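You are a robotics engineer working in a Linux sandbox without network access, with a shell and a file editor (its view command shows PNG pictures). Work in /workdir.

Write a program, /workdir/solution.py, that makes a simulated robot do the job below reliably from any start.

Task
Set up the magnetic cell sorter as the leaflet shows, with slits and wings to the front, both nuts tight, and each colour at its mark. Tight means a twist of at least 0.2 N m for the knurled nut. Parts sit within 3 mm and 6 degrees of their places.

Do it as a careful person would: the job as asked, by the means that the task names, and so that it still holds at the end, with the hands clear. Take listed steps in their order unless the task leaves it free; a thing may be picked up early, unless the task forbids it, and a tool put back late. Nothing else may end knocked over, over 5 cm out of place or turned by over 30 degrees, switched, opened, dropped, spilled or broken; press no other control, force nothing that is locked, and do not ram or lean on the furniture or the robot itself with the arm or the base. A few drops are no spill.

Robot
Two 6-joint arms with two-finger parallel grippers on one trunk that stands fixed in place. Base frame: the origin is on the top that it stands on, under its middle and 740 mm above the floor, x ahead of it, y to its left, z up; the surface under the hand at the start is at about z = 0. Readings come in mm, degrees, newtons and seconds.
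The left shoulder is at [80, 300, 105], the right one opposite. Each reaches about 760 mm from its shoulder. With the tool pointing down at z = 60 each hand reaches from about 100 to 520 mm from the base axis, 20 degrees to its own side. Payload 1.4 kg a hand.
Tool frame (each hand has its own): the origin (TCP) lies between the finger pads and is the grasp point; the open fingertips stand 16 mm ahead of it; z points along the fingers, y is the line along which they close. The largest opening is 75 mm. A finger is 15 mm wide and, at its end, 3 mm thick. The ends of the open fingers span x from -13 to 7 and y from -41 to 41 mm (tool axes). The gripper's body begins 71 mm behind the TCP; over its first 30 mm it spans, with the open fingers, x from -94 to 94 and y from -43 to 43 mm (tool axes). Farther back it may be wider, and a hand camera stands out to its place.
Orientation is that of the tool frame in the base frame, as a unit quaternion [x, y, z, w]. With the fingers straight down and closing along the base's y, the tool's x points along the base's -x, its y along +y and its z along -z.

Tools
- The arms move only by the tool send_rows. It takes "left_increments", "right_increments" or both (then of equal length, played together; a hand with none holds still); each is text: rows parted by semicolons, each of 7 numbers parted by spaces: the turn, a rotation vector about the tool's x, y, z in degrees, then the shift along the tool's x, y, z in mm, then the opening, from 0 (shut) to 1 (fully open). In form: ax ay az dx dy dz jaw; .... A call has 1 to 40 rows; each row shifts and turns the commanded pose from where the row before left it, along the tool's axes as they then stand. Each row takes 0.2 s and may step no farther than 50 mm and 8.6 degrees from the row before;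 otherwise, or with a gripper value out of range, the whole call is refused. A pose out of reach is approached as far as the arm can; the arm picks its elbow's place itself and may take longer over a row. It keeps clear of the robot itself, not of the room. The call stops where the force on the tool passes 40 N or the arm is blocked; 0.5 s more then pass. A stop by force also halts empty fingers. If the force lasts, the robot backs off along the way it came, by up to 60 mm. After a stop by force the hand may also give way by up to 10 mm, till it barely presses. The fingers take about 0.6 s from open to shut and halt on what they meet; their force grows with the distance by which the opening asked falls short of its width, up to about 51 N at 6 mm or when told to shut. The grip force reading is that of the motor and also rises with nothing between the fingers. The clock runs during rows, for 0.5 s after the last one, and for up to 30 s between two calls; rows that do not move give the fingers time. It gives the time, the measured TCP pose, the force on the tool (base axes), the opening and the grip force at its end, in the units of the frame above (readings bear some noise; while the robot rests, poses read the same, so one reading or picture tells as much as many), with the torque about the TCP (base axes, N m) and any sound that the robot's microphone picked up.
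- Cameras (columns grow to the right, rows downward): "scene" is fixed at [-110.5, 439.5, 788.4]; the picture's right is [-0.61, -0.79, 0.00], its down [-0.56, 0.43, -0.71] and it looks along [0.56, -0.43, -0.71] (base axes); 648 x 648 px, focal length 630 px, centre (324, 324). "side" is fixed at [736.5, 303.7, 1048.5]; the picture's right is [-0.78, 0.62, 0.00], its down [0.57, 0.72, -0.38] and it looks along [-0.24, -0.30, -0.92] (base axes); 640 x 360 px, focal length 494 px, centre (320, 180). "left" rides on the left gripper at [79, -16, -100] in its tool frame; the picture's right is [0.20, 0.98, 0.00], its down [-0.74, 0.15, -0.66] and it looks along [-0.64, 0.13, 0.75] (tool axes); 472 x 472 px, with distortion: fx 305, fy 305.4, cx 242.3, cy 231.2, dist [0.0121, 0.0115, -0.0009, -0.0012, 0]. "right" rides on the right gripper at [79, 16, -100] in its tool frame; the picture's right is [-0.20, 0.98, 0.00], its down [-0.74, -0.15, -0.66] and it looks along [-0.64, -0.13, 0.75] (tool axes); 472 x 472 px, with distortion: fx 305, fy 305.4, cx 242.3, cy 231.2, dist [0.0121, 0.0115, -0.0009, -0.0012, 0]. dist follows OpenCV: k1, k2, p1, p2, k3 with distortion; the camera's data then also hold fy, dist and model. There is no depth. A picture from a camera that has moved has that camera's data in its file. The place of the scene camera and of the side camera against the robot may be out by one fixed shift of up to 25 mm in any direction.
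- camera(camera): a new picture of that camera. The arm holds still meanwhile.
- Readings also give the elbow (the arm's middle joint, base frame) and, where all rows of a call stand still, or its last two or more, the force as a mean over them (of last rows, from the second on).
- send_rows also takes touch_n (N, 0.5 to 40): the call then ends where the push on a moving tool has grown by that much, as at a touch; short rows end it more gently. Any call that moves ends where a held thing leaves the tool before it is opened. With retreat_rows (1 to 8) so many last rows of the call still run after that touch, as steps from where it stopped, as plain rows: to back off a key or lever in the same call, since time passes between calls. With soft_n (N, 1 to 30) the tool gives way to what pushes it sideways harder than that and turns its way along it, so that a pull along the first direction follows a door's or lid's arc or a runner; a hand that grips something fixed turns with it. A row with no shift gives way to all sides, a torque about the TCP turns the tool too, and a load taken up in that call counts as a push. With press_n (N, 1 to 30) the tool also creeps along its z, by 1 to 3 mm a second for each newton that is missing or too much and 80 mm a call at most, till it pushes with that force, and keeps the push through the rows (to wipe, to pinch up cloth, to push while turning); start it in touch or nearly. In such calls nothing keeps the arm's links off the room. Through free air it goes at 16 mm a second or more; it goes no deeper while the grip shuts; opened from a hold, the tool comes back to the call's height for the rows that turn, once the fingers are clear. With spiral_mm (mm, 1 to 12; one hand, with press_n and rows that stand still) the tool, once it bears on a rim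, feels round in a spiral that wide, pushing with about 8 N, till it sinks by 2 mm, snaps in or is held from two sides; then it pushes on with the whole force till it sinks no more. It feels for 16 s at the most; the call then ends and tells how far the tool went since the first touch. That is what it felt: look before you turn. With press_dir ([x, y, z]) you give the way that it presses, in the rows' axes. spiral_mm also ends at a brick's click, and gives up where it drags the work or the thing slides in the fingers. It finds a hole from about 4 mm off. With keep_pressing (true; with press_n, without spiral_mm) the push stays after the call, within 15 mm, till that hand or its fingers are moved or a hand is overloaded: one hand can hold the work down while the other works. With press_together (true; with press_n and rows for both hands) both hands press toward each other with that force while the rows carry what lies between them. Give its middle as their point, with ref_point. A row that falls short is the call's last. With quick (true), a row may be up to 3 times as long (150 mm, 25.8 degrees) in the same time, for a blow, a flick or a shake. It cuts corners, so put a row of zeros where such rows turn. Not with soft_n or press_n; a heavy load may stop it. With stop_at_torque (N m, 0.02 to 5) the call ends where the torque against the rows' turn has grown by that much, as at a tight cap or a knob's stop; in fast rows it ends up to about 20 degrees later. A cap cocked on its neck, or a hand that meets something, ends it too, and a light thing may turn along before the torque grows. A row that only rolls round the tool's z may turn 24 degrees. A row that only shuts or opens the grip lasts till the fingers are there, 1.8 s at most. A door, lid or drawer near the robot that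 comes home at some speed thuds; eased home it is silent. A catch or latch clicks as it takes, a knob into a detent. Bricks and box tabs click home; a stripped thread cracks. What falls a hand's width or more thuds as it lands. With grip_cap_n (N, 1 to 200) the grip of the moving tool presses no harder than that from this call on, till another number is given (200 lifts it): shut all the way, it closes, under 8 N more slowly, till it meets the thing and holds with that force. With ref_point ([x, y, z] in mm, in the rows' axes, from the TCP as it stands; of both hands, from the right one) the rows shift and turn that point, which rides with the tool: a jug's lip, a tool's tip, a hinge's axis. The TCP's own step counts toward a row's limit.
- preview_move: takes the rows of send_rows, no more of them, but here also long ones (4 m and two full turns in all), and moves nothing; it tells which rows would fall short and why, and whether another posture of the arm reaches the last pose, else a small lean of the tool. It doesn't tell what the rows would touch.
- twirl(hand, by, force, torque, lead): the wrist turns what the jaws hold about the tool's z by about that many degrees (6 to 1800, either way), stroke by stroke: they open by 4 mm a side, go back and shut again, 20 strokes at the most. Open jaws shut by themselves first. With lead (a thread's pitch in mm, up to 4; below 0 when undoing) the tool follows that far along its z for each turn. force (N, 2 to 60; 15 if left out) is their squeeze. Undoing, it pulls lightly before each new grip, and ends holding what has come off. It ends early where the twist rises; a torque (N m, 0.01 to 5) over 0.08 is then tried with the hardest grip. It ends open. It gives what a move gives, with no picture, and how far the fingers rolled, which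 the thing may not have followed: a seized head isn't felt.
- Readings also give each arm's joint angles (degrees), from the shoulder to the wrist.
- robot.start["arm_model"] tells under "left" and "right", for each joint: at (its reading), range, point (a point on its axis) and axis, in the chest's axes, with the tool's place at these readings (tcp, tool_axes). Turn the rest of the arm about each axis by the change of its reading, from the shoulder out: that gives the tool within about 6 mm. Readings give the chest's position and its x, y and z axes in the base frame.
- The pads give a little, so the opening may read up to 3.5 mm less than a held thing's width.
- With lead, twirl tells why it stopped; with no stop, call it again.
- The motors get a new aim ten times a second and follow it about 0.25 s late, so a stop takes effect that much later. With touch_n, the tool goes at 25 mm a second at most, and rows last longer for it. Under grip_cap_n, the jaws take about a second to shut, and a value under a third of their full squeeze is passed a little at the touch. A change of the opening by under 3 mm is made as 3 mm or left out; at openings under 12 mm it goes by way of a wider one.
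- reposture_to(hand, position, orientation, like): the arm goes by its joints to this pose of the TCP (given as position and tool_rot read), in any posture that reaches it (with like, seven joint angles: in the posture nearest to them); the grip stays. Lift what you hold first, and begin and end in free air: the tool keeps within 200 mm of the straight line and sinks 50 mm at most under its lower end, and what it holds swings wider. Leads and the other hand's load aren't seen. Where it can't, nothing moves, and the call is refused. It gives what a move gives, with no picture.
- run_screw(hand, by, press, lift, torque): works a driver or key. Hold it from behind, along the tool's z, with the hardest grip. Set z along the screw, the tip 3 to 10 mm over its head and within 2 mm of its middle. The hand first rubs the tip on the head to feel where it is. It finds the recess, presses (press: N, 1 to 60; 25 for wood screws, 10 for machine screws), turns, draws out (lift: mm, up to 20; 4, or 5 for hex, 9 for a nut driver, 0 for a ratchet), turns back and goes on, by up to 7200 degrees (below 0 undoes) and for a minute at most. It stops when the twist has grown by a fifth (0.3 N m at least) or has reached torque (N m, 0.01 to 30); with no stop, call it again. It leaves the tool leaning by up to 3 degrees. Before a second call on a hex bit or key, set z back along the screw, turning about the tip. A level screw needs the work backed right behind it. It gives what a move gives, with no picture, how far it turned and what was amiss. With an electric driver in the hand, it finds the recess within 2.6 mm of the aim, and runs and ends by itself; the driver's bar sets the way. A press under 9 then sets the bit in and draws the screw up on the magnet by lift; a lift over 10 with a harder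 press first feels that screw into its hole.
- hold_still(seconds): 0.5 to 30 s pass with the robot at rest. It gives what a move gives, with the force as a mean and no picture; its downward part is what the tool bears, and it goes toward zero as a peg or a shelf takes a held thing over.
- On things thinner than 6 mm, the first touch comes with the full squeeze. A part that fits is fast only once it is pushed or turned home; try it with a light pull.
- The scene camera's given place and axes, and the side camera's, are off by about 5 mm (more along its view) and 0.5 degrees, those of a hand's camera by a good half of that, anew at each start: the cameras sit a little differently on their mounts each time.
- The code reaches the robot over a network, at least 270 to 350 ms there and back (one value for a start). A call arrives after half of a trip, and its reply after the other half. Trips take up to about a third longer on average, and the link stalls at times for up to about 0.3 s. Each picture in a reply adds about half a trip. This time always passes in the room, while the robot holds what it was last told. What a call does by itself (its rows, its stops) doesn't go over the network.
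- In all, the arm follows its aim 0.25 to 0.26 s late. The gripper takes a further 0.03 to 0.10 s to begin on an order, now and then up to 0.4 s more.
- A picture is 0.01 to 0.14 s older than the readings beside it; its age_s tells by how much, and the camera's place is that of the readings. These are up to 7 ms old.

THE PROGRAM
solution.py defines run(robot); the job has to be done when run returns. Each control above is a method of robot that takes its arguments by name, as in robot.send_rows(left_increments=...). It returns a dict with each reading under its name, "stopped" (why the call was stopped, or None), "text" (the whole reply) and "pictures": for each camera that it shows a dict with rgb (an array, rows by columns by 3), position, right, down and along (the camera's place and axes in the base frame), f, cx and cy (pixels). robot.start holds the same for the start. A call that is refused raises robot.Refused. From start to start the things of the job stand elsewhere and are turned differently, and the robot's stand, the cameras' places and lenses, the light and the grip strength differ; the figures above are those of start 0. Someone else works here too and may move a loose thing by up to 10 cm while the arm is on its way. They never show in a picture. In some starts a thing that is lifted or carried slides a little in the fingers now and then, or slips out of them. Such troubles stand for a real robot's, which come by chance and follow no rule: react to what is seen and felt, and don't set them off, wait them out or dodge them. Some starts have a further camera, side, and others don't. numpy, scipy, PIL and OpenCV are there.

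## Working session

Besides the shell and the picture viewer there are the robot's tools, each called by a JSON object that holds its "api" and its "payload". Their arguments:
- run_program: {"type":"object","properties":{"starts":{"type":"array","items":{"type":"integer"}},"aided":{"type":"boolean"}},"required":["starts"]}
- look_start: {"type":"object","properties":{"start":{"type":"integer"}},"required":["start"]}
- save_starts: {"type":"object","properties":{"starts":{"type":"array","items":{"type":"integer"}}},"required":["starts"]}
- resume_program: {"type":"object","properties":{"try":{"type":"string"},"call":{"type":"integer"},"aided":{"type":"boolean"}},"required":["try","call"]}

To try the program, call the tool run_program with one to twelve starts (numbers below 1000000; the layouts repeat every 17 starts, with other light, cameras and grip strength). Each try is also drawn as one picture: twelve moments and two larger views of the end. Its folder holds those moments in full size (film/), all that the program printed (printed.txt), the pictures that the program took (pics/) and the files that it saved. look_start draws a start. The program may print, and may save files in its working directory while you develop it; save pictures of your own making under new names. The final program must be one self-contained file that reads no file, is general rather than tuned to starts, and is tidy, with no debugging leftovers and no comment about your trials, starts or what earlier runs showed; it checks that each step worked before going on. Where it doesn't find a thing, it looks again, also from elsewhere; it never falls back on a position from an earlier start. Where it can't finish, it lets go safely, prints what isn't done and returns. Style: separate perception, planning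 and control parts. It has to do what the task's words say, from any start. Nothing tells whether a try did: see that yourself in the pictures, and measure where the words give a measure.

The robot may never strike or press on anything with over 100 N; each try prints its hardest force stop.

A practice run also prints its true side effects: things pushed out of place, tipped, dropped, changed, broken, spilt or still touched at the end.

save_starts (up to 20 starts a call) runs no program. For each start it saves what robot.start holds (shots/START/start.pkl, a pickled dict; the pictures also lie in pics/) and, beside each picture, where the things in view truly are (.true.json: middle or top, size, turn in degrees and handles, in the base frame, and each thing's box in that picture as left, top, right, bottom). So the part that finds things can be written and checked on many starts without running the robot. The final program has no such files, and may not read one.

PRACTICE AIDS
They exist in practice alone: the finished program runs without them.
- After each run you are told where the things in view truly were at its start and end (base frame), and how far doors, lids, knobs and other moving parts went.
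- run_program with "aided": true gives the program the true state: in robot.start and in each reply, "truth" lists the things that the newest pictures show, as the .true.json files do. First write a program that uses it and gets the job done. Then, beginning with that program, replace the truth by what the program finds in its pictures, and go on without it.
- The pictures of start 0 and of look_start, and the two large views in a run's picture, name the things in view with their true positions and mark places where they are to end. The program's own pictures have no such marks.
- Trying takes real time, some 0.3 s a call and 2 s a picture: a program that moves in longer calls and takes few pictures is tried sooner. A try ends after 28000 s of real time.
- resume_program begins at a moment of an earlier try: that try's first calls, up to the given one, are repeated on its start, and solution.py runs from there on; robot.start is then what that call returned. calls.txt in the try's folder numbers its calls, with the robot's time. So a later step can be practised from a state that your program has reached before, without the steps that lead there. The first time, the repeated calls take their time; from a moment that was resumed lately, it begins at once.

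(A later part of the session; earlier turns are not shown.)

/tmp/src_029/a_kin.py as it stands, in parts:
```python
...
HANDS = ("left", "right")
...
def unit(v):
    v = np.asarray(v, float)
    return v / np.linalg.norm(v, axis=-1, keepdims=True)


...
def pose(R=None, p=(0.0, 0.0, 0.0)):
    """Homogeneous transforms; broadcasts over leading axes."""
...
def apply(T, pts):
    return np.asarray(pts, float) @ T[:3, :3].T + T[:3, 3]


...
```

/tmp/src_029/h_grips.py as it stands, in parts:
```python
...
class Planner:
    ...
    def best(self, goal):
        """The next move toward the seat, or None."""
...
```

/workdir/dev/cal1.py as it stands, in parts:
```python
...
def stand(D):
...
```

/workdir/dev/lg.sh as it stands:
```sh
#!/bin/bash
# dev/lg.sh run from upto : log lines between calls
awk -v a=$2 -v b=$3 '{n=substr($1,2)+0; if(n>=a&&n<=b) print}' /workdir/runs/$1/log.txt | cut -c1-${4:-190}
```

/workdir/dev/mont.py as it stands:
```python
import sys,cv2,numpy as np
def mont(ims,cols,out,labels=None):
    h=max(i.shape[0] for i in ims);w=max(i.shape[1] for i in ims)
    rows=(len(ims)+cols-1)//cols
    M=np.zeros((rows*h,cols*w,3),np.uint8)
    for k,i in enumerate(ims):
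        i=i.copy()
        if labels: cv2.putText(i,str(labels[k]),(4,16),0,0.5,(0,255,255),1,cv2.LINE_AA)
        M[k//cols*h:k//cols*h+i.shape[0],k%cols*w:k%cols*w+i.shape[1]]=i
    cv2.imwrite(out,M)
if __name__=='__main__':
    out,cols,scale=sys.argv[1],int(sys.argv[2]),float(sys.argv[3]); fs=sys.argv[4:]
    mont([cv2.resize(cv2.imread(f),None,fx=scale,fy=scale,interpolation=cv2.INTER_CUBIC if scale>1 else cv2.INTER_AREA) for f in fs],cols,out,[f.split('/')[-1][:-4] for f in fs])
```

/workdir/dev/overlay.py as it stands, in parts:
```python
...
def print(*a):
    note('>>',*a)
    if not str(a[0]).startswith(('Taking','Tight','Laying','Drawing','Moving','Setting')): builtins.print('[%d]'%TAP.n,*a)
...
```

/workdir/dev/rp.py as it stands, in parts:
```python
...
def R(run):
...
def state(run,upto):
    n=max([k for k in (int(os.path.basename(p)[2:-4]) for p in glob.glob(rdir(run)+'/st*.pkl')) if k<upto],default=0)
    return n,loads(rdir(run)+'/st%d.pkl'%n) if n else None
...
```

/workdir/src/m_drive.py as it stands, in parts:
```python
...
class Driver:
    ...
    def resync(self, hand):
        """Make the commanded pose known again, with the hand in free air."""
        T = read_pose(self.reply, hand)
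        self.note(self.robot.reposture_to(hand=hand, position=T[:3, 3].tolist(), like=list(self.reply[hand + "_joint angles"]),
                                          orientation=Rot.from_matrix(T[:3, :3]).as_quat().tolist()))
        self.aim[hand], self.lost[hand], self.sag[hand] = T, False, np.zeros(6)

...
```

{"api": "run_program", "payload": {"starts": [51,52,54,56,59,61,62,63,64,67,68,78], "aided": true}}

```text
start 51: the program ran to its end; ended at 1562 s after 827 calls; force stops 0; side effects: none; picture: runs/029_start51/film.png
truly, at the start (base frame, mm): sorter stand middle [425.0, 128.0, 77.0], turned -73.0 degrees; collecting rack middle [677.0, 92.0, 18.0], turned -120.0 degrees; magnet bar middle [551.0, -29.0, 15.0], turned 91.0 degrees; collecting tube middle [166.0, 109.0, 42.0], turned 172.0 degrees; separation column middle [242.0, 34.0, 52.0], turned -163.0 degrees; cell strainer middle [262.0, 232.0, 14.0], turned -66.0 degrees; collecting tube middle [253.0, 96.0, 42.0], turned 172.0 degrees; separation column middle [200.0, 21.0, 52.0], turned -163.0 degrees; cell strainer middle [442.0, -107.0, 14.0], turned -176.0 degrees; collecting tube middle [122.0, 115.0, 42.0], turned 172.0 degrees; separation column middle [158.0, 9.0, 52.0], turned -163.0 degrees; cell strainer middle [334.0, -90.0, 14.0], turned -155.0 degrees; collecting tube middle [209.0, 102.0, 42.0], turned 172.0 degrees; separation column middle [116.0, -4.0, 52.0], turned -163.0 degrees; cell strainer middle [65.0, -173.0, 11.0], turned 142.0 degrees; knurled nut middle [701.0, -124.0, 8.0], turned -166.0 degrees
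truly, at the end (base frame, mm): sorter stand middle [374.0, 97.0, 77.0], turned -103.0 degrees; collecting rack middle [372.0, 96.0, 31.0], turned -104.0 degrees; magnet bar middle [375.0, 97.0, 127.0], turned -103.0 degrees; collecting tube middle [386.0, 155.0, 56.0], turned 139.0 degrees; separation column middle [354.0, 40.0, 144.0], turned -103.0 degrees; cell strainer middle [387.0, 155.0, 193.0], turned -125.0 degrees; collecting tube middle [377.0, 116.0, 56.0], turned -178.0 degrees; separation column middle [363.0, 79.0, 144.0], turned -104.0 degrees; cell strainer middle [377.0, 116.0, 193.0], turned -175.0 degrees; collecting tube middle [367.0, 77.0, 56.0], turned -172.0 degrees; separation column middle [372.0, 118.0, 144.0], turned -104.0 degrees; cell strainer middle [368.0, 78.0, 193.0], turned -138.0 degrees; collecting tube middle [358.0, 38.0, 56.0], turned 106.0 degrees; separation column middle [381.0, 156.0, 144.0], turned -103.0 degrees; cell strainer middle [359.0, 39.0, 193.0], turned -66.0 degrees; knurled nut middle [407.0, 189.0, 150.0], turned -39.0 degrees
[709] Trouble: no strainer can be brought to its seat.
[827] The sorter is set up.
calls 827 time 1562 cpu 62

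start 52: the program ran to its end; ended at 2337 s after 1395 calls; force stops 0; side effects: none; picture: runs/029_start52/film.png
truly, at the start (base frame, mm): sorter stand middle [443.0, -132.0, 77.0], turned -109.0 degrees; collecting rack middle [567.0, 125.0, 18.0], turned 97.0 degrees; magnet bar middle [728.0, 93.0, 15.0], turned -148.0 degrees; collecting tube middle [254.0, 142.0, 42.0], turned -178.0 degrees; separation column middle [307.0, 47.0, 52.0], turned -173.0 degrees; cell strainer middle [270.0, -222.0, 14.0], turned 14.0 degrees; collecting tube middle [341.0, 145.0, 42.0], turned -178.0 degrees; separation column middle [264.0, 41.0, 52.0], turned -173.0 degrees; cell strainer middle [206.0, -153.0, 14.0], turned -179.0 degrees; collecting tube middle [210.0, 140.0, 42.0], turned -178.0 degrees; separation column middle [220.0, 36.0, 52.0], turned -173.0 degrees; cell strainer middle [401.0, 119.0, 14.0], turned 152.0 degrees; collecting tube middle [298.0, 144.0, 42.0], turned -178.0 degrees; separation column middle [176.0, 31.0, 52.0], turned -173.0 degrees; cell strainer middle [187.0, -27.0, 11.0], turned 8.0 degrees; knurled nut middle [712.0, -92.0, 8.0], turned 161.0 degrees
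truly, at the end (base frame, mm): sorter stand middle [431.0, -312.0, 77.0], turned -153.0 degrees; collecting rack middle [430.0, -311.0, 31.0], turned -153.0 degrees; magnet bar middle [431.0, -313.0, 127.0], turned -153.0 degrees; collecting tube middle [483.0, -284.0, 56.0], turned 177.0 degrees; separation column middle [445.0, -296.0, 144.0], turned -153.0 degrees; cell strainer middle [484.0, -282.0, 193.0], turned 55.0 degrees; collecting tube middle [447.0, -302.0, 56.0], turned 102.0 degrees; separation column middle [481.0, -278.0, 144.0], turned -154.0 degrees; cell strainer middle [448.0, -301.0, 193.0], turned 60.0 degrees; collecting tube middle [412.0, -320.0, 56.0], turned 117.0 degrees; separation column middle [410.0, -314.0, 144.0], turned -153.0 degrees; cell strainer middle [413.0, -319.0, 193.0], turned 133.0 degrees; collecting tube middle [376.0, -338.0, 56.0], turned 91.0 degrees; separation column middle [374.0, -331.0, 144.0], turned -152.0 degrees; cell strainer middle [376.0, -336.0, 193.0], turned 161.0 degrees; knurled nut middle [523.0, -278.0, 150.0], turned 143.0 degrees
[286] Trouble: the yellow tube does not go into its seat.
[287] Putting the yellow tube back.
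[1137] Trouble: the column does not go into its seat.
[1138] Putting the column back.
[1395] The sorter is set up.
calls 1395 time 2337 cpu 68

start 54: the program ran to its end; ended at 1878 s after 960 calls; force stops 0; side effects: none; picture: runs/029_start54/film.png
truly, at the start (base frame, mm): sorter stand middle [509.0, -5.0, 77.0], turned 85.0 degrees; collecting rack middle [519.0, 256.0, 18.0], turned 178.0 degrees; magnet bar middle [765.0, 37.0, 15.0], turned 175.0 degrees; collecting tube middle [313.0, 86.0, 42.0], turned -178.0 degrees; separation column middle [286.0, 10.0, 52.0], turned -170.0 degrees; cell strainer middle [76.0, -50.0, 14.0], turned 39.0 degrees; collecting tube middle [401.0, 89.0, 42.0], turned -178.0 degrees; separation column middle [243.0, 2.0, 52.0], turned -170.0 degrees; cell strainer middle [403.0, -138.0, 14.0], turned 84.0 degrees; collecting tube middle [270.0, 85.0, 42.0], turned -178.0 degrees; separation column middle [200.0, -6.0, 52.0], turned -170.0 degrees; cell strainer middle [189.0, 135.0, 14.0], turned -46.0 degrees; collecting tube middle [357.0, 88.0, 42.0], turned -178.0 degrees; separation column middle [156.0, -14.0, 52.0], turned -170.0 degrees; cell strainer middle [376.0, 162.0, 14.0], turned 117.0 degrees; knurled nut middle [637.0, -36.0, 8.0], turned -171.0 degrees
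truly, at the end (base frame, mm): sorter stand middle [383.0, -81.0, 77.0], turned 98.0 degrees; collecting rack middle [385.0, -80.0, 31.0], turned -82.0 degrees; magnet bar middle [381.0, -81.0, 127.0], turned 98.0 degrees; collecting tube middle [394.0, -139.0, 56.0], turned -161.0 degrees; separation column middle [399.0, -139.0, 144.0], turned 98.0 degrees; cell strainer middle [394.0, -139.0, 193.0], turned -72.0 degrees; collecting tube middle [388.0, -100.0, 56.0], turned 174.0 degrees; separation column middle [382.0, -20.0, 144.0], turned 100.0 degrees; cell strainer middle [389.0, -99.0, 193.0], turned 83.0 degrees; collecting tube middle [383.0, -60.0, 56.0], turned -159.0 degrees; separation column middle [387.0, -59.0, 144.0], turned 98.0 degrees; cell strainer middle [382.0, -60.0, 193.0], turned -68.0 degrees; collecting tube middle [377.0, -20.0, 56.0], turned -97.0 degrees; separation column middle [393.0, -99.0, 144.0], turned 97.0 degrees; cell strainer middle [376.0, -21.0, 193.0], turned 96.0 degrees; knurled nut middle [387.0, -179.0, 150.0], turned -146.0 degrees
[193] Trouble: stopped in row 6 (left hand): the held thing left the tool; the commanded pose is now the measured one.
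[341] Trouble: no tube can be brought to its seat.
[960] The sorter is set up.
calls 960 time 1878 cpu 78

start 56: the program ran to its end; ended at 2097 s after 1071 calls; force stops 0; side effects: none; picture: runs/029_start56/film.png
truly, at the start (base frame, mm): sorter stand middle [499.0, 155.0, 77.0], turned 115.0 degrees; collecting rack middle [447.0, -124.0, 18.0], turned -153.0 degrees; magnet bar middle [791.0, 61.0, 15.0], turned -80.0 degrees; collecting tube middle [255.0, 74.0, 42.0], turned -170.0 degrees; separation column middle [251.0, -1.0, 52.0], turned -180.0 degrees; cell strainer middle [366.0, -39.0, 14.0], turned 96.0 degrees; collecting tube middle [341.0, 90.0, 42.0], turned -170.0 degrees; separation column middle [207.0, -1.0, 52.0], turned -180.0 degrees; cell strainer middle [356.0, 146.0, 14.0], turned 127.0 degrees; collecting tube middle [211.0, 66.0, 42.0], turned -170.0 degrees; separation column middle [163.0, -1.0, 52.0], turned -180.0 degrees; cell strainer middle [489.0, -39.0, 14.0], turned 5.0 degrees; collecting tube middle [298.0, 82.0, 42.0], turned -170.0 degrees; separation column middle [119.0, -1.0, 52.0], turned -180.0 degrees; cell strainer middle [207.0, 182.0, 14.0], turned 164.0 degrees; knurled nut middle [751.0, -144.0, 8.0], turned -170.0 degrees
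truly, at the end (base frame, mm): sorter stand middle [396.0, 157.0, 77.0], turned 138.0 degrees; collecting rack middle [397.0, 159.0, 31.0], turned -42.0 degrees; magnet bar middle [395.0, 157.0, 127.0], turned 137.0 degrees; collecting tube middle [442.0, 118.0, 56.0], turned -147.0 degrees; separation column middle [446.0, 123.0, 144.0], turned 138.0 degrees; cell strainer middle [442.0, 119.0, 193.0], turned 129.0 degrees; collecting tube middle [412.0, 145.0, 56.0], turned 152.0 degrees; separation column middle [357.0, 204.0, 144.0], turned 138.0 degrees; cell strainer middle [413.0, 145.0, 193.0], turned 176.0 degrees; collecting tube middle [382.0, 172.0, 56.0], turned -147.0 degrees; separation column middle [386.0, 176.0, 144.0], turned 138.0 degrees; cell strainer middle [383.0, 173.0, 193.0], turned 8.0 degrees; collecting tube middle [353.0, 199.0, 56.0], turned -164.0 degrees; separation column middle [416.0, 150.0, 144.0], turned 138.0 degrees; cell strainer middle [354.0, 200.0, 193.0], turned 123.0 degrees; knurled nut middle [316.0, 215.0, 150.0], turned -67.0 degrees
[1071] The sorter is set up.
calls 1071 time 2097 cpu 83

start 59: the program ran to its end; ended at 2167 s after 1162 calls; force stops 0; side effects: none; picture: runs/029_start59/film.png
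truly, at the start (base frame, mm): sorter stand middle [469.0, -7.0, 77.0], turned 22.0 degrees; collecting rack middle [694.0, 74.0, 18.0], turned -44.0 degrees; magnet bar middle [514.0, 261.0, 15.0], turned -29.0 degrees; collecting tube middle [203.0, 100.0, 42.0], turned -180.0 degrees; separation column middle [279.0, -1.0, 52.0], turned -176.0 degrees; cell strainer middle [471.0, -165.0, 14.0], turned 66.0 degrees; collecting tube middle [291.0, 100.0, 42.0], turned -180.0 degrees; separation column middle [235.0, -4.0, 52.0], turned -176.0 degrees; cell strainer middle [89.0, -161.0, 14.0], turned -45.0 degrees; collecting tube middle [159.0, 100.0, 42.0], turned -180.0 degrees; separation column middle [192.0, -7.0, 52.0], turned -176.0 degrees; cell strainer middle [267.0, 269.0, 14.0], turned -94.0 degrees; collecting tube middle [247.0, 100.0, 42.0], turned -180.0 degrees; separation column middle [148.0, -10.0, 52.0], turned -176.0 degrees; cell strainer middle [186.0, 49.0, 14.0], turned 104.0 degrees; knurled nut middle [763.0, -39.0, 8.0], turned -179.0 degrees
truly, at the end (base frame, mm): sorter stand middle [411.0, 53.0, 77.0], turned -105.0 degrees; collecting rack middle [409.0, 54.0, 31.0], turned 75.0 degrees; magnet bar middle [412.0, 53.0, 127.0], turned -105.0 degrees; collecting tube middle [424.0, 112.0, 56.0], turned -164.0 degrees; separation column middle [419.0, 113.0, 144.0], turned -104.0 degrees; cell strainer middle [424.0, 111.0, 193.0], turned 52.0 degrees; collecting tube middle [414.0, 73.0, 56.0], turned 170.0 degrees; separation column middle [409.0, 74.0, 144.0], turned -104.0 degrees; cell strainer middle [415.0, 73.0, 193.0], turned 60.0 degrees; collecting tube middle [405.0, 34.0, 56.0], turned 112.0 degrees; separation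 column middle [398.0, 36.0, 144.0], turned -104.0 degrees; cell strainer middle [404.0, 35.0, 193.0], turned -63.0 degrees; collecting tube middle [394.0, -5.0, 56.0], turned -150.0 degrees; separation column middle [388.0, -4.0, 144.0], turned -106.0 degrees; cell strainer middle [394.0, -5.0, 193.0], turned 145.0 degrees; knurled nut middle [396.0, -44.0, 150.0], turned -147.0 degrees
[237] Trouble: the rack does not go into its seat.
[238] Putting the rack back.
[472] Trouble: stopped in row 5 (right hand): the held thing left the tool; the commanded pose is now the measured one.
[871] Trouble: the column does not go into its seat.
[872] Putting the column back.
[1162] The sorter is set up.
calls 1162 time 2167 cpu 87

start 61: the program ran to its end; ended at 2023 s after 1081 calls; force stops 0; side effects: none; picture: runs/029_start61/film.png
truly, at the start (base frame, mm): sorter stand middle [717.0, 105.0, 77.0], turned 111.0 degrees; collecting rack middle [470.0, -14.0, 18.0], turned 2.0 degrees; magnet bar middle [640.0, -144.0, 15.0], turned -179.0 degrees; collecting tube middle [212.0, 130.0, 42.0], turned 160.0 degrees; separation column middle [261.0, 23.0, 52.0], turned 180.0 degrees; cell strainer middle [500.0, 168.0, 14.0], turned -172.0 degrees; collecting tube middle [295.0, 100.0, 42.0], turned 160.0 degrees; separation column middle [217.0, 24.0, 52.0], turned 180.0 degrees; collecting tube middle [171.0, 145.0, 42.0], turned 160.0 degrees; separation column middle [173.0, 24.0, 52.0], turned 180.0 degrees; cell strainer middle [384.0, 211.0, 14.0], turned 146.0 degrees; collecting tube middle [253.0, 115.0, 42.0], turned 160.0 degrees; separation column middle [129.0, 24.0, 52.0], turned 180.0 degrees; cell strainer middle [100.0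, -144.0, 14.0], turned -54.0 degrees; knurled nut middle [733.0, -79.0, 8.0], turned -150.0 degrees; knurled nut middle [628.0, -63.0, 8.0], turned -178.0 degrees
truly, at the end (base frame, mm): sorter stand middle [411.0, 162.0, 77.0], turned 158.0 degrees; collecting rack middle [412.0, 165.0, 31.0], turned -22.0 degrees; magnet bar middle [411.0, 162.0, 127.0], turned 158.0 degrees; collecting tube middle [468.0, 143.0, 56.0], turned -127.0 degrees; separation column middle [470.0, 147.0, 144.0], turned 159.0 degrees; cell strainer middle [469.0, 143.0, 193.0], turned 167.0 degrees; collecting tube middle [430.0, 157.0, 56.0], turned 173.0 degrees; separation column middle [396.0, 177.0, 144.0], turned 158.0 degrees; cell strainer middle [432.0, 158.0, 193.0], turned -138.0 degrees; collecting tube middle [393.0, 173.0, 56.0], turned -95.0 degrees; separation column middle [359.0, 192.0, 144.0], turned 158.0 degrees; cell strainer middle [394.0, 172.0, 193.0], turned 125.0 degrees; collecting tube middle [356.0, 187.0, 56.0], turned 174.0 degrees; separation column middle [433.0, 162.0, 144.0], turned 158.0 degrees; cell strainer middle [357.0, 187.0, 193.0], turned 74.0 degrees; knurled nut middle [316.0, 189.0, 150.0], turned -114.0 degrees
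[897] Trouble: the column does not go into its seat.
[898] Putting the column back.
[1081] The sorter is set up.
calls 1081 time 2022 cpu 70

start 62: the program ran to its end; ended at 2003 s after 1005 calls; force stops 0; side effects: none; picture: runs/029_start62/film.png
truly, at the start (base frame, mm): sorter stand middle [470.0, -23.0, 77.0], turned -180.0 degrees; collecting rack middle [729.0, 70.0, 18.0], turned -69.0 degrees; magnet bar middle [479.0, 209.0, 15.0], turned -68.0 degrees; collecting tube middle [276.0, 187.0, 42.0], turned -174.0 degrees; separation column middle [238.0, 30.0, 52.0], turned -164.0 degrees; cell strainer middle [538.0, -124.0, 14.0], turned -167.0 degrees; collecting tube middle [363.0, 196.0, 42.0], turned -174.0 degrees; separation column middle [196.0, 17.0, 52.0], turned -164.0 degrees; cell strainer middle [359.0, 75.0, 14.0], turned 98.0 degrees; collecting tube middle [232.0, 182.0, 42.0], turned -174.0 degrees; separation column middle [154.0, 5.0, 52.0], turned -164.0 degrees; cell strainer middle [586.0, -128.0, 14.0], turned 138.0 degrees; collecting tube middle [320.0, 191.0, 42.0], turned -174.0 degrees; separation column middle [112.0, -7.0, 52.0], turned -164.0 degrees; cell strainer middle [286.0, -262.0, 14.0], turned -127.0 degrees; knurled nut middle [724.0, -113.0, 8.0], turned -121.0 degrees
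truly, at the end (base frame, mm): sorter stand middle [433.0, 21.0, 77.0], turned -128.0 degrees; collecting rack middle [432.0, 23.0, 31.0], turned 52.0 degrees; magnet bar middle [434.0, 21.0, 127.0], turned -128.0 degrees; collecting tube middle [469.0, 69.0, 56.0], turned 103.0 degrees; separation column middle [465.0, 74.0, 144.0], turned -127.0 degrees; cell strainer middle [469.0, 71.0, 193.0], turned -159.0 degrees; collecting tube middle [445.0, 38.0, 56.0], turned 142.0 degrees; separation column middle [440.0, 41.0, 144.0], turned -129.0 degrees; cell strainer middle [444.0, 38.0, 193.0], turned 117.0 degrees; collecting tube middle [420.0, 7.0, 56.0], turned 149.0 degrees; separation column middle [389.0, -21.0, 144.0], turned -130.0 degrees; cell strainer middle [420.0, 8.0, 193.0], turned 160.0 degrees; collecting tube middle [395.0, -24.0, 56.0], turned 111.0 degrees; separation column middle [415.0, 11.0, 144.0], turned -128.0 degrees; cell strainer middle [393.0, -25.0, 193.0], turned -76.0 degrees; knurled nut middle [381.0, -63.0, 150.0], turned -114.0 degrees
[83] Trouble: stopped in row 4 (left hand): the arm was blocked; the commanded pose is now the measured one.
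[84] Putting the bar back.
[1005] The sorter is set up.
calls 1005 time 2003 cpu 81

start 63: the program ran to its end; ended at 2035 s after 1097 calls; force stops 0; side effects: none; picture: runs/029_start63/film.png
truly, at the start (base frame, mm): sorter stand middle [555.0, 165.0, 77.0], turned 137.0 degrees; collecting rack middle [675.0, -157.0, 18.0], turned 177.0 degrees; magnet bar middle [695.0, -13.0, 15.0], turned 177.0 degrees; collecting tube middle [290.0, 195.0, 42.0], turned 168.0 degrees; separation column middle [259.0, 19.0, 52.0], turned 175.0 degrees; cell strainer middle [358.0, -107.0, 14.0], turned 172.0 degrees; collecting tube middle [376.0, 176.0, 42.0], turned 168.0 degrees; separation column middle [215.0, 22.0, 52.0], turned 175.0 degrees; cell strainer middle [478.0, -86.0, 14.0], turned -94.0 degrees; collecting tube middle [247.0, 204.0, 42.0], turned 168.0 degrees; separation column middle [172.0, 26.0, 52.0], turned 175.0 degrees; cell strainer middle [426.0, 14.0, 14.0], turned -101.0 degrees; collecting tube middle [333.0, 185.0, 42.0], turned 168.0 degrees; separation column middle [128.0, 29.0, 52.0], turned 175.0 degrees; cell strainer middle [397.0, -156.0, 14.0], turned -40.0 degrees; knurled nut middle [742.0, -81.0, 8.0], turned 160.0 degrees
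truly, at the end (base frame, mm): sorter stand middle [415.0, 77.0, 77.0], turned -125.0 degrees; collecting rack middle [413.0, 79.0, 31.0], turned -125.0 degrees; magnet bar middle [416.0, 77.0, 127.0], turned -125.0 degrees; collecting tube middle [448.0, 128.0, 56.0], turned 130.0 degrees; separation column middle [397.0, 66.0, 144.0], turned -124.0 degrees; cell strainer middle [448.0, 127.0, 193.0], turned -178.0 degrees; collecting tube middle [425.0, 95.0, 56.0], turned 115.0 degrees; separation column middle [420.0, 97.0, 144.0], turned -126.0 degrees; cell strainer middle [424.0, 94.0, 193.0], turned -86.0 degrees; collecting tube middle [403.0, 62.0, 56.0], turned 145.0 degrees; separation column middle [443.0, 130.0, 144.0], turned -123.0 degrees; cell strainer middle [402.0, 63.0, 193.0], turned -135.0 degrees; collecting tube middle [379.0, 30.0, 56.0], turned 67.0 degrees; separation column middle [374.0, 33.0, 144.0], turned -125.0 degrees; cell strainer middle [379.0, 30.0, 193.0], turned -29.0 degrees; knurled nut middle [368.0, -9.0, 150.0], turned -151.0 degrees
[118] Trouble: out of reach.
[188] Trouble: the rack is not where it was expected.
[329] Trouble: the orange tube does not go into its seat.
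[330] Putting the orange tube back.
[1097] The sorter is set up.
calls 1097 time 2035 cpu 78

start 64: the program ran to its end; ended at 1630 s after 853 calls; force stops 0; side effects: none; picture: runs/029_start64/film.png
truly, at the start (base frame, mm): sorter stand middle [359.0, -177.0, 77.0], turned -7.0 degrees; collecting rack middle [102.0, -144.0, 18.0], turned -22.0 degrees; magnet bar middle [163.0, 85.0, 15.0], turned -150.0 degrees; collecting tube middle [201.0, -493.0, 42.0], turned -68.0 degrees; separation column middle [296.0, -354.0, 52.0], turned -96.0 degrees; cell strainer middle [415.0, -322.0, 14.0], turned -68.0 degrees; collecting tube middle [168.0, -411.0, 42.0], turned -68.0 degrees; separation column middle [291.0, -397.0, 52.0], turned -96.0 degrees; cell strainer middle [80.0, -584.0, 14.0], turned 86.0 degrees; collecting tube middle [217.0, -534.0, 42.0], turned -68.0 degrees; separation column middle [287.0, -441.0, 52.0], turned -96.0 degrees; cell strainer middle [519.0, -317.0, 14.0], turned 61.0 degrees; collecting tube middle [184.0, -452.0, 42.0], turned -68.0 degrees; separation column middle [282.0, -485.0, 52.0], turned -96.0 degrees; cell strainer middle [457.0, -472.0, 14.0], turned 73.0 degrees; knurled nut middle [360.0, 65.0, 8.0], turned -89.0 degrees
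truly, at the end (base frame, mm): sorter stand middle [359.0, -177.0, 77.0], turned -6.0 degrees; collecting rack middle [358.0, -179.0, 31.0], turned -6.0 degrees; magnet bar middle [360.0, -175.0, 127.0], turned -7.0 degrees; collecting tube middle [299.0, -172.0, 56.0], turned -6.0 degrees; separation column middle [339.0, -182.0, 144.0], turned -7.0 degrees; cell strainer middle [301.0, -172.0, 193.0], turned -30.0 degrees; collecting tube middle [339.0, -176.0, 56.0], turned -16.0 degrees; separation column middle [299.0, -177.0, 144.0], turned -6.0 degrees; cell strainer middle [340.0, -176.0, 193.0], turned -145.0 degrees; collecting tube middle [378.0, -181.0, 56.0], turned 54.0 degrees; separation column middle [418.0, -191.0, 144.0], turned -7.0 degrees; cell strainer middle [379.0, -180.0, 193.0], turned 84.0 degrees; collecting tube middle [418.0, -185.0, 56.0], turned -66.0 degrees; separation column middle [379.0, -185.0, 144.0], turned -5.0 degrees; cell strainer middle [419.0, -185.0, 193.0], turned 141.0 degrees; knurled nut middle [458.0, -177.0, 150.0], turned -96.0 degrees
[674] Trouble: the column does not go into its seat.
[675] Putting the column back.
[853] The sorter is set up.
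calls 853 time 1630 cpu 50

start 67: the program ran to its end; ended at 1797 s after 947 calls; force stops 0; side effects: none; picture: runs/029_start67/film.png
truly, at the start (base frame, mm): sorter stand middle [499.0, 66.0, 77.0], turned -77.0 degrees; collecting rack middle [744.0, 140.0, 18.0], turned -173.0 degrees; magnet bar middle [762.0, 20.0, 15.0], turned 0.0 degrees; collecting tube middle [225.0, 85.0, 42.0], turned 167.0 degrees; separation column middle [296.0, -15.0, 52.0], turned 173.0 degrees; cell strainer middle [189.0, 202.0, 14.0], turned 31.0 degrees; collecting tube middle [310.0, 66.0, 42.0], turned 167.0 degrees; separation column middle [252.0, -9.0, 52.0], turned 173.0 degrees; cell strainer middle [97.0, 32.0, 14.0], turned -17.0 degrees; collecting tube middle [182.0, 95.0, 42.0], turned 167.0 degrees; separation column middle [208.0, -3.0, 52.0], turned 173.0 degrees; cell strainer middle [292.0, -179.0, 14.0], turned 147.0 degrees; collecting tube middle [267.0, 76.0, 42.0], turned 167.0 degrees; separation column middle [165.0, 3.0, 52.0], turned 173.0 degrees; cell strainer middle [242.0, 268.0, 14.0], turned -3.0 degrees; knurled nut middle [767.0, -35.0, 8.0], turned -166.0 degrees
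truly, at the end (base frame, mm): sorter stand middle [425.0, -47.0, 77.0], turned -121.0 degrees; collecting rack middle [423.0, -46.0, 31.0], turned -121.0 degrees; magnet bar middle [426.0, -47.0, 127.0], turned -121.0 degrees; collecting tube middle [455.0, 5.0, 56.0], turned 134.0 degrees; separation column middle [429.0, -26.0, 144.0], turned -120.0 degrees; cell strainer middle [454.0, 7.0, 193.0], turned 15.0 degrees; collecting tube middle [434.0, -29.0, 56.0], turned 111.0 degrees; separation column middle [409.0, -60.0, 144.0], turned -121.0 degrees; cell strainer middle [433.0, -28.0, 193.0], turned -178.0 degrees; collecting tube middle [414.0, -64.0, 56.0], turned 150.0 degrees; separation column middle [387.0, -94.0, 144.0], turned -121.0 degrees; cell strainer middle [414.0, -63.0, 193.0], turned 116.0 degrees; collecting tube middle [393.0, -97.0, 56.0], turned 134.0 degrees; separation column middle [449.0, 9.0, 144.0], turned -120.0 degrees; cell strainer middle [392.0, -96.0, 193.0], turned -48.0 degrees; knurled nut middle [384.0, -137.0, 150.0], turned -134.0 degrees
[947] The sorter is set up.
calls 947 time 1797 cpu 67

start 68: the program ran to its end; ended at 1763 s after 956 calls; force stops 0; side effects: none; picture: runs/029_start68/film.png
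truly, at the start (base frame, mm): sorter stand middle [425.0, 128.0, 77.0], turned -73.0 degrees; collecting rack middle [677.0, 92.0, 18.0], turned -120.0 degrees; magnet bar middle [551.0, -29.0, 15.0], turned 91.0 degrees; collecting tube middle [166.0, 109.0, 42.0], turned 172.0 degrees; separation column middle [242.0, 34.0, 52.0], turned -163.0 degrees; cell strainer middle [262.0, 232.0, 14.0], turned -66.0 degrees; collecting tube middle [253.0, 96.0, 42.0], turned 172.0 degrees; separation column middle [200.0, 21.0, 52.0], turned -163.0 degrees; cell strainer middle [442.0, -107.0, 14.0], turned -176.0 degrees; collecting tube middle [122.0, 115.0, 42.0], turned 172.0 degrees; separation column middle [158.0, 9.0, 52.0], turned -163.0 degrees; cell strainer middle [334.0, -90.0, 14.0], turned -155.0 degrees; collecting tube middle [209.0, 102.0, 42.0], turned 172.0 degrees; separation column middle [116.0, -4.0, 52.0], turned -163.0 degrees; cell strainer middle [65.0, -173.0, 11.0], turned 142.0 degrees; knurled nut middle [701.0, -124.0, 8.0], turned -166.0 degrees
truly, at the end (base frame, mm): sorter stand middle [370.0, 88.0, 77.0], turned -105.0 degrees; collecting rack middle [368.0, 89.0, 31.0], turned -105.0 degrees; magnet bar middle [371.0, 88.0, 127.0], turned -105.0 degrees; separation column middle [347.0, 32.0, 144.0], turned -105.0 degrees; cell strainer middle [385.0, 146.0, 193.0], turned 25.0 degrees; separation column middle [358.0, 71.0, 144.0], turned -106.0 degrees; cell strainer middle [374.0, 108.0, 193.0], turned -177.0 degrees; separation column middle [369.0, 109.0, 144.0], turned -107.0 degrees; cell strainer middle [364.0, 69.0, 193.0], turned -156.0 degrees; collecting tube middle [353.0, 31.0, 56.0], turned 105.0 degrees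; separation column middle [379.0, 148.0, 144.0], turned -106.0 degrees; cell strainer middle [351.0, 30.0, 193.0], turned -91.0 degrees; knurled nut middle [355.0, -9.0, 150.0], turned -117.0 degrees
[787] Trouble: no strainer can be brought to its seat.
[814] Trouble: no strainer can be brought to its seat.
[883] Trouble: the green strainer is not where it was expected.
[913] Trouble: out of reach.
[956] The sorter is set up.
calls 956 time 1763 cpu 73

start 78: the program ran to its end; ended at 2010 s after 1101 calls; force stops 0; side effects: none; picture: runs/029_start78/film.png
truly, at the start (base frame, mm): sorter stand middle [717.0, 105.0, 77.0], turned 111.0 degrees; collecting rack middle [470.0, -14.0, 18.0], turned 2.0 degrees; magnet bar middle [640.0, -144.0, 15.0], turned -179.0 degrees; collecting tube middle [212.0, 130.0, 42.0], turned 160.0 degrees; separation column middle [261.0, 23.0, 52.0], turned 180.0 degrees; cell strainer middle [500.0, 168.0, 14.0], turned -172.0 degrees; collecting tube middle [295.0, 100.0, 42.0], turned 160.0 degrees; separation column middle [217.0, 24.0, 52.0], turned 180.0 degrees; cell strainer middle [169.0, 253.0, 14.0], turned 35.0 degrees; collecting tube middle [171.0, 145.0, 42.0], turned 160.0 degrees; separation column middle [173.0, 24.0, 52.0], turned 180.0 degrees; cell strainer middle [384.0, 211.0, 14.0], turned 146.0 degrees; collecting tube middle [253.0, 115.0, 42.0], turned 160.0 degrees; separation column middle [129.0, 24.0, 52.0], turned 180.0 degrees; cell strainer middle [100.0, -144.0, 14.0], turned -54.0 degrees; knurled nut middle [733.0, -79.0, 8.0], turned -150.0 degrees
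truly, at the end (base frame, mm): sorter stand middle [454.0, -27.0, 77.0], turned -124.0 degrees; collecting rack middle [452.0, -26.0, 31.0], turned 56.0 degrees; magnet bar middle [454.0, -27.0, 127.0], turned -124.0 degrees; collecting tube middle [486.0, 23.0, 56.0], turned -79.0 degrees; separation column middle [481.0, 28.0, 144.0], turned -123.0 degrees; cell strainer middle [486.0, 25.0, 193.0], turned 153.0 degrees; collecting tube middle [463.0, -10.0, 56.0], turned 131.0 degrees; separation column middle [458.0, -6.0, 144.0], turned -125.0 degrees; cell strainer middle [462.0, -9.0, 193.0], turned -29.0 degrees; collecting tube middle [441.0, -42.0, 56.0], turned 86.0 degrees; separation column middle [436.0, -38.0, 144.0], turned -124.0 degrees; cell strainer middle [441.0, -41.0, 193.0], turned 127.0 degrees; collecting tube middle [418.0, -76.0, 56.0], turned 130.0 degrees; separation column middle [414.0, -72.0, 144.0], turned -125.0 degrees; cell strainer middle [419.0, -76.0, 193.0], turned 61.0 degrees; knurled nut middle [518.0, 49.0, 150.0], turned -161.0 degrees
[120] Trouble: the stand is not where it was expected.
[250] Trouble: the rack is not where it was expected.
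[1101] The sorter is set up.
calls 1101 time 2010 cpu 92
```

```bash
cd /workdir; ls runs/029_start51/ | grep -v "^st" ; ls runs/029_start51/film; python -c "
from PIL import Image
import glob
for f in sorted(glob.glob('runs/029_start51/film/*'))[-3:]: print(f,Image.open(f).size)
print(Image.open('runs/029_start51/film.png').size)"
```

```text
calls.txt
film
film.png
log.txt
pics
printed.txt
replies.pkl
solution.py
00_0s.png
01_50s.png
02_100s.png
03_158s.png
04_254s.png
05_395s.png
06_545s.png
07_755s.png
08_936s.png
09_1155s.png
10_1349s.png
11_1562s.png
runs/029_start51/film/09_1155s.png (640, 400)
runs/029_start51/film/10_1349s.png (640, 400)
runs/029_start51/film/11_1562s.png (640, 400)
(1280, 1000)
```

View /workdir/runs/029_start68/film.png

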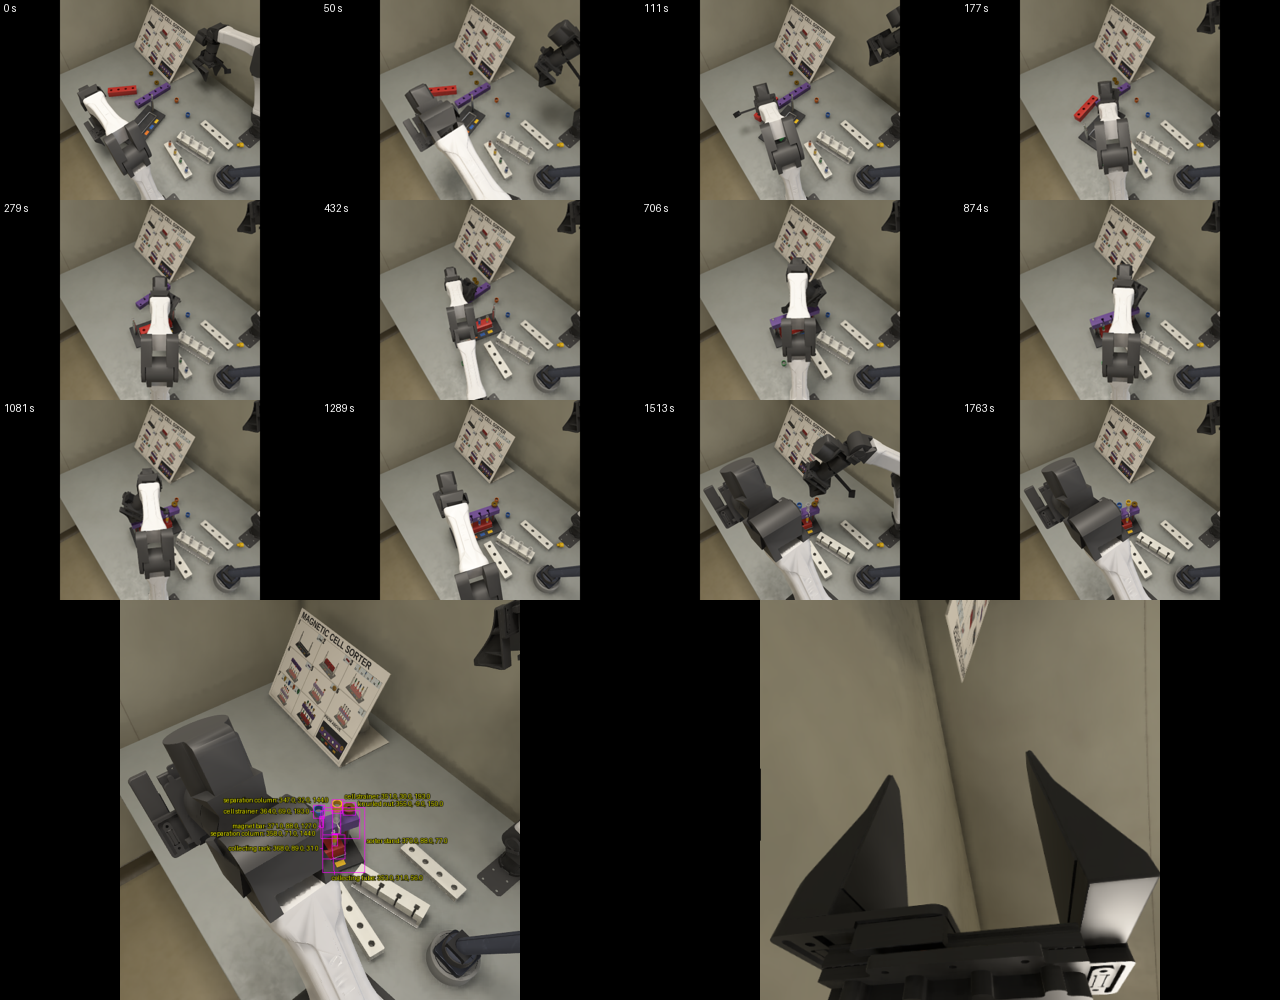

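```bash
cd /workdir && cat > dev/ends.py <<'EOF'
"""python dev/ends.py 029 : for each run, the final check picture that shows the sorter's front best"""
exec(open('/workdir/dev/rp.py').read())
ims=[]
for d in sorted(glob.glob('/workdir/runs/%s_*'%sys.argv[1]),key=lambda d:int(d.split('start')[-1])):
    run=os.path.basename(d);L=R(run);n,job=state(run,10**6);w=job.world;S=w.stand.pose();best=None
    for k in [k for k,e in L.items() if e[0]=='camera' and e[1]['camera'] in HANDS][-5:]:
        p=L[k][2]['pictures'][L[k][1]['camera']];c=apply(S,(0,0,100.));v=c-np.array(p['position']);z=v@p['along']
        if z<150: continue
        uv=np.array([p['cx']+p['f']*(v@p['right'])/z,p['cy']+p['f']*(v@p['down'])/z]);front=unit(v)@S[:3,1]-np.abs(uv-236).max()/400
        if best is None or front>best[0]: best=front,k,uv,p['f']*150/z
    _,k,uv,h=best;im=cv2.imread(L[k][2]['file']);im=cv2.resize(cv2.getRectSubPix(im,(int(2*h),int(2*h)),tuple(uv.tolist())),(380,380),interpolation=cv2.INTER_CUBIC)
    cv2.putText(im,run[4:],(4,16),0,.55,(0,255,255),1,cv2.LINE_AA);ims.append(im)
ims+=[ims[0]*0]*(-len(ims)%4)
cv2.imwrite('/tmp/ends.png',np.vstack([np.hstack(ims[i:i+4]) for i in range(0,len(ims),4)]))
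EOF
OMP_NUM_THREADS=1 python dev/ends.py 029
```

```text
(no output)
```

View /tmp/ends.png

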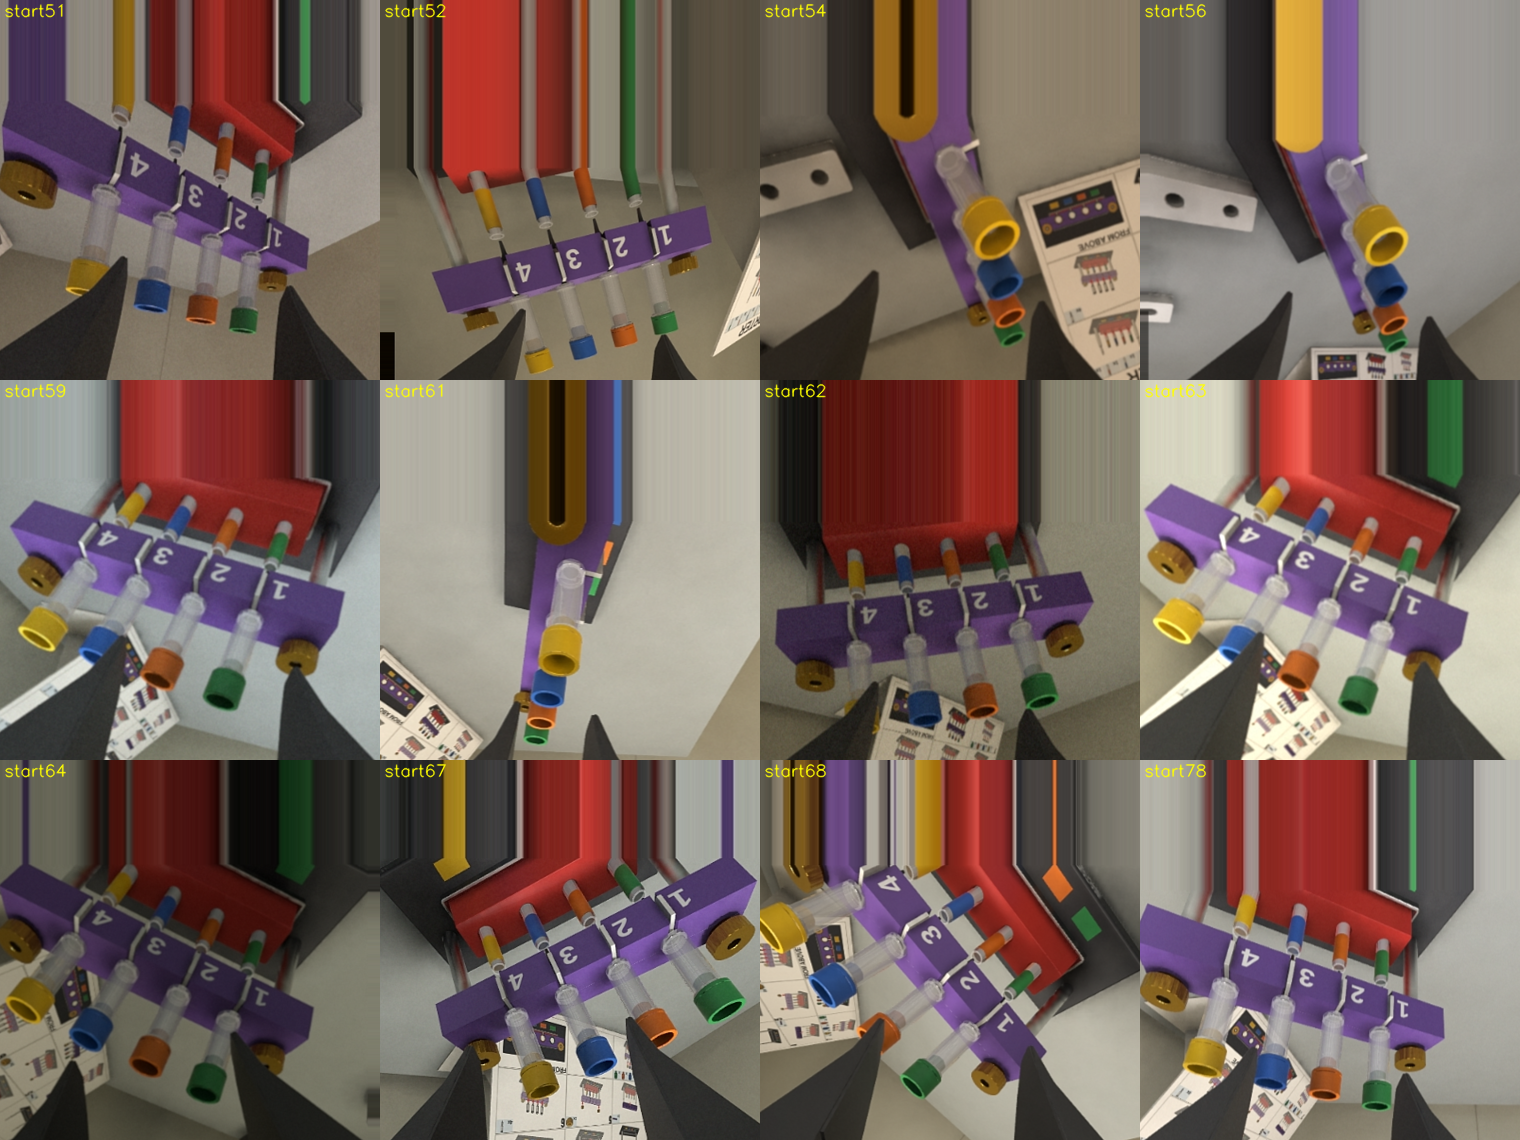

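```bash
cd /workdir && grep -h "wrench True" runs/029_*/log.txt | awk '{print $NF}' | sort -n | tr '\n' ' '; echo; for r in 52:1060:1140 64:600:678; do IFS=: read s a b <<< "$r"; echo "== $s"; dev/lg.sh 029_start$s $a $b 175 | grep -v unsettled; done
```

```text
0.55 0.56 0.56 0.58 0.60 0.61 0.61 0.62 0.64 0.65 0.66 0.66 0.67 0.68 0.68 0.70 0.71 0.71 0.73 0.73 0.74 0.79 0.82 0.84 
== 52
[1061 1765s]   shut 25.2
[1065 1773s]   wrench False 0.34
[1068 1775s]   look right seen 3 missed [] | nut True err(-181 -89 -1) stand None err(-6 -2 0) yaw -0 (98.0 10.6 141.1)
[1071 1781s]   shut 25.8
[1073 1785s]   wrench True 0.82
[1076 1788s]   look right seen 3 missed [] | nut True err(-181 -89 -1) stand None err(-6 -2 0) yaw -0 (98.0 10.6 141.2)
[1077 1790s] >> Taking the column.
[1077 1790s]  grasp right column (256 40 52) tilt 30 grip (3 -0 72) q (66 15 99 48 113 51)
[1079 1794s]   look right seen 9 missed [] | column True err(-9 -2 -0) yaw 4 stand True err(-6 -2 0) yaw -0
[1083 1801s]   shut 16.0
[1087 1808s]   look right seen 3 missed [] | column True err(-10 -3 -1) yaw 4 stand None err(-6 -2 0) yaw -0 (34.5 -0.0 62.7)
[1092 1817s]   lower False (2.3 -0.7 24.7 0.1 0.2 0.0) F (8 -2 6) q (0 17 70 64 78 -23)
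[1094 1819s]   look right seen 3 missed [] | column True err(-10 -3 -0) yaw 4 stand None err(-6 -2 0) yaw -0 (34.5 -0.0 62.5)
[1096 1824s]   look left seen 8 missed [] | column True err(-8 -2 -1) yaw 5 stand True err(-6 -2 0) yaw -0 (33.6 -0.1 63.3)
[1105 1841s]   lower False (1.2 -0.5 24.8 0.1 0.3 -0.0) F (6 -1 4) q (-0 16 72 62 78 -22)
[1107 1843s]   look right seen 3 missed [] | column True err(-10 -2 -1) yaw 5 stand None err(-6 -2 0) yaw -0 (33.8 -0.0 63.3)
[1111 1851s]   lower False (-0.4 0.3 24.9 0.4 0.9 -0.0) F (4 -0 4) q (-0 16 72 62 79 -22)
[1113 1853s]   look right seen 3 missed [] | column True err(-10 -2 -1) yaw 5 stand None err(-6 -2 0) yaw -0 (33.8 0.0 63.2)
[1123 1867s]   lower False (2.5 -1.0 25.3 0.1 0.1 -0.0) F (4 -0 3) q (0 18 69 64 79 -22)
[1125 1869s]   look right seen 3 missed [] | column True err(-10 -2 -1) yaw 5 stand None err(-6 -2 0) yaw -0 (33.8 0.0 63.1)
[1130 1878s]   lower False (1.4 -1.2 24.7 0.1 0.2 0.1) F (4 0 2) q (-0 17 70 64 79 -22)
[1132 1880s]   look right seen 3 missed [] | column True err(-8 -2 0) yaw 6 stand None err(-6 -2 0) yaw -0 (32.3 -0.1 63.4)
[1136 1888s]   lower False (-0.2 0.7 25.2 0.2 0.4 -0.0) F (3 0 4) q (0 17 71 63 79 -22)
[1137 1890s] >> Trouble: the column does not go into its seat.
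[1138 1892s] >> Putting the column back.
== 64
[606 1188s]   lower True (0.8 1.2 0.0 0.0 -0.2 0.2) F (-1 -0 -2) q (26 -4 100 53 107 26)
[610 1196s]   look right seen 9 missed [] | column True err(-3 2 -1) yaw -1 stand True err(-3 3 -0) yaw -0
[610 1196s] >> Taking the column.
[610 1196s]  grasp right column (288 -395 52) tilt 30 grip (-3 -0 72) q (-11 -5 121 63 120 84)
[612 1200s]   look right seen 7 missed [] | column True err(-2 5 0) yaw -0 stand None err(-3 3 -0) yaw -0
[614 1205s]   shut 15.8
[618 1215s]   look right seen 10 missed [] | column True err(-2 2 -0) yaw -0 stand True err(-3 3 -0) yaw -0 (34.8 0.1 63.5)
[624 1227s]   lower False (-0.1 0.4 17.1 0.7 -0.8 -0.1) F (-0 1 4) q (32 -14 106 56 111 31)
[626 1229s]   look right seen 9 missed [] | column True err(-0 2 -0) yaw -0 TILT 5 stand True err(-3 3 -0) yaw -0 (34.5 0.1 63.7)
[628 1234s]   look left seen 13 missed [] | column None err(-1 2 0) yaw -0 TILT 5 stand True err(-3 3 -0) yaw -0 (34.5 0.1 63.7)
[635 1250s]   lower False (-0.1 0.3 19.4 0.9 -1.0 0.1) F (-0 2 5) q (33 -16 108 55 113 32)
[637 1252s]   look right seen 9 missed [] | column True err(-0 2 -0) yaw -0 TILT 7 stand True err(-3 3 -0) yaw -0 (35.8 0.2 63.3)
[650 1270s]   lower False (1.8 1.3 21.1 1.0 -1.1 0.0) F (-0 1 6) q (34 -16 108 54 114 32)
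[652 1272s]   look right seen 10 missed [] | column True err(0 2 -1) yaw -0 TILT 7 stand True err(-3 3 -0) yaw -0 (35.7 0.2 63.5)
[655 1278s]   lower False (0.9 0.7 44.6 0.6 -0.7 -0.1) F (2 2 4) q (34 -14 101 60 114 32)
[657 1279s]   look right seen 9 missed [] | column True err(0 2 -1) yaw -0 TILT 8 stand True err(-3 3 0) yaw -0 (35.7 0.2 63.6)
[664 1292s]   lower False (0.9 1.6 20.6 1.1 -1.0 0.1) F (-0 1 6) q (34 -17 109 54 115 32)
[666 1294s]   look right seen 10 missed [] | column True err(0 2 -1) yaw -0 TILT 8 stand True err(-3 3 0) yaw -0 (35.7 0.1 63.6)
[673 1306s]   lower False (1.5 0.2 20.4 0.6 -1.2 -0.0) F (1 -0 6) q (35 -16 108 54 115 32)
[674 1308s] >> Trouble: the column does not go into its seat.
[675 1310s] >> Putting the column back.
[677 1315s]   look right seen 6 missed [] | column True err(-3 -2 -0) yaw -1 TILT 7 stand None err(-3 3 0) yaw -0 (35.8 0.1 63.6)
```

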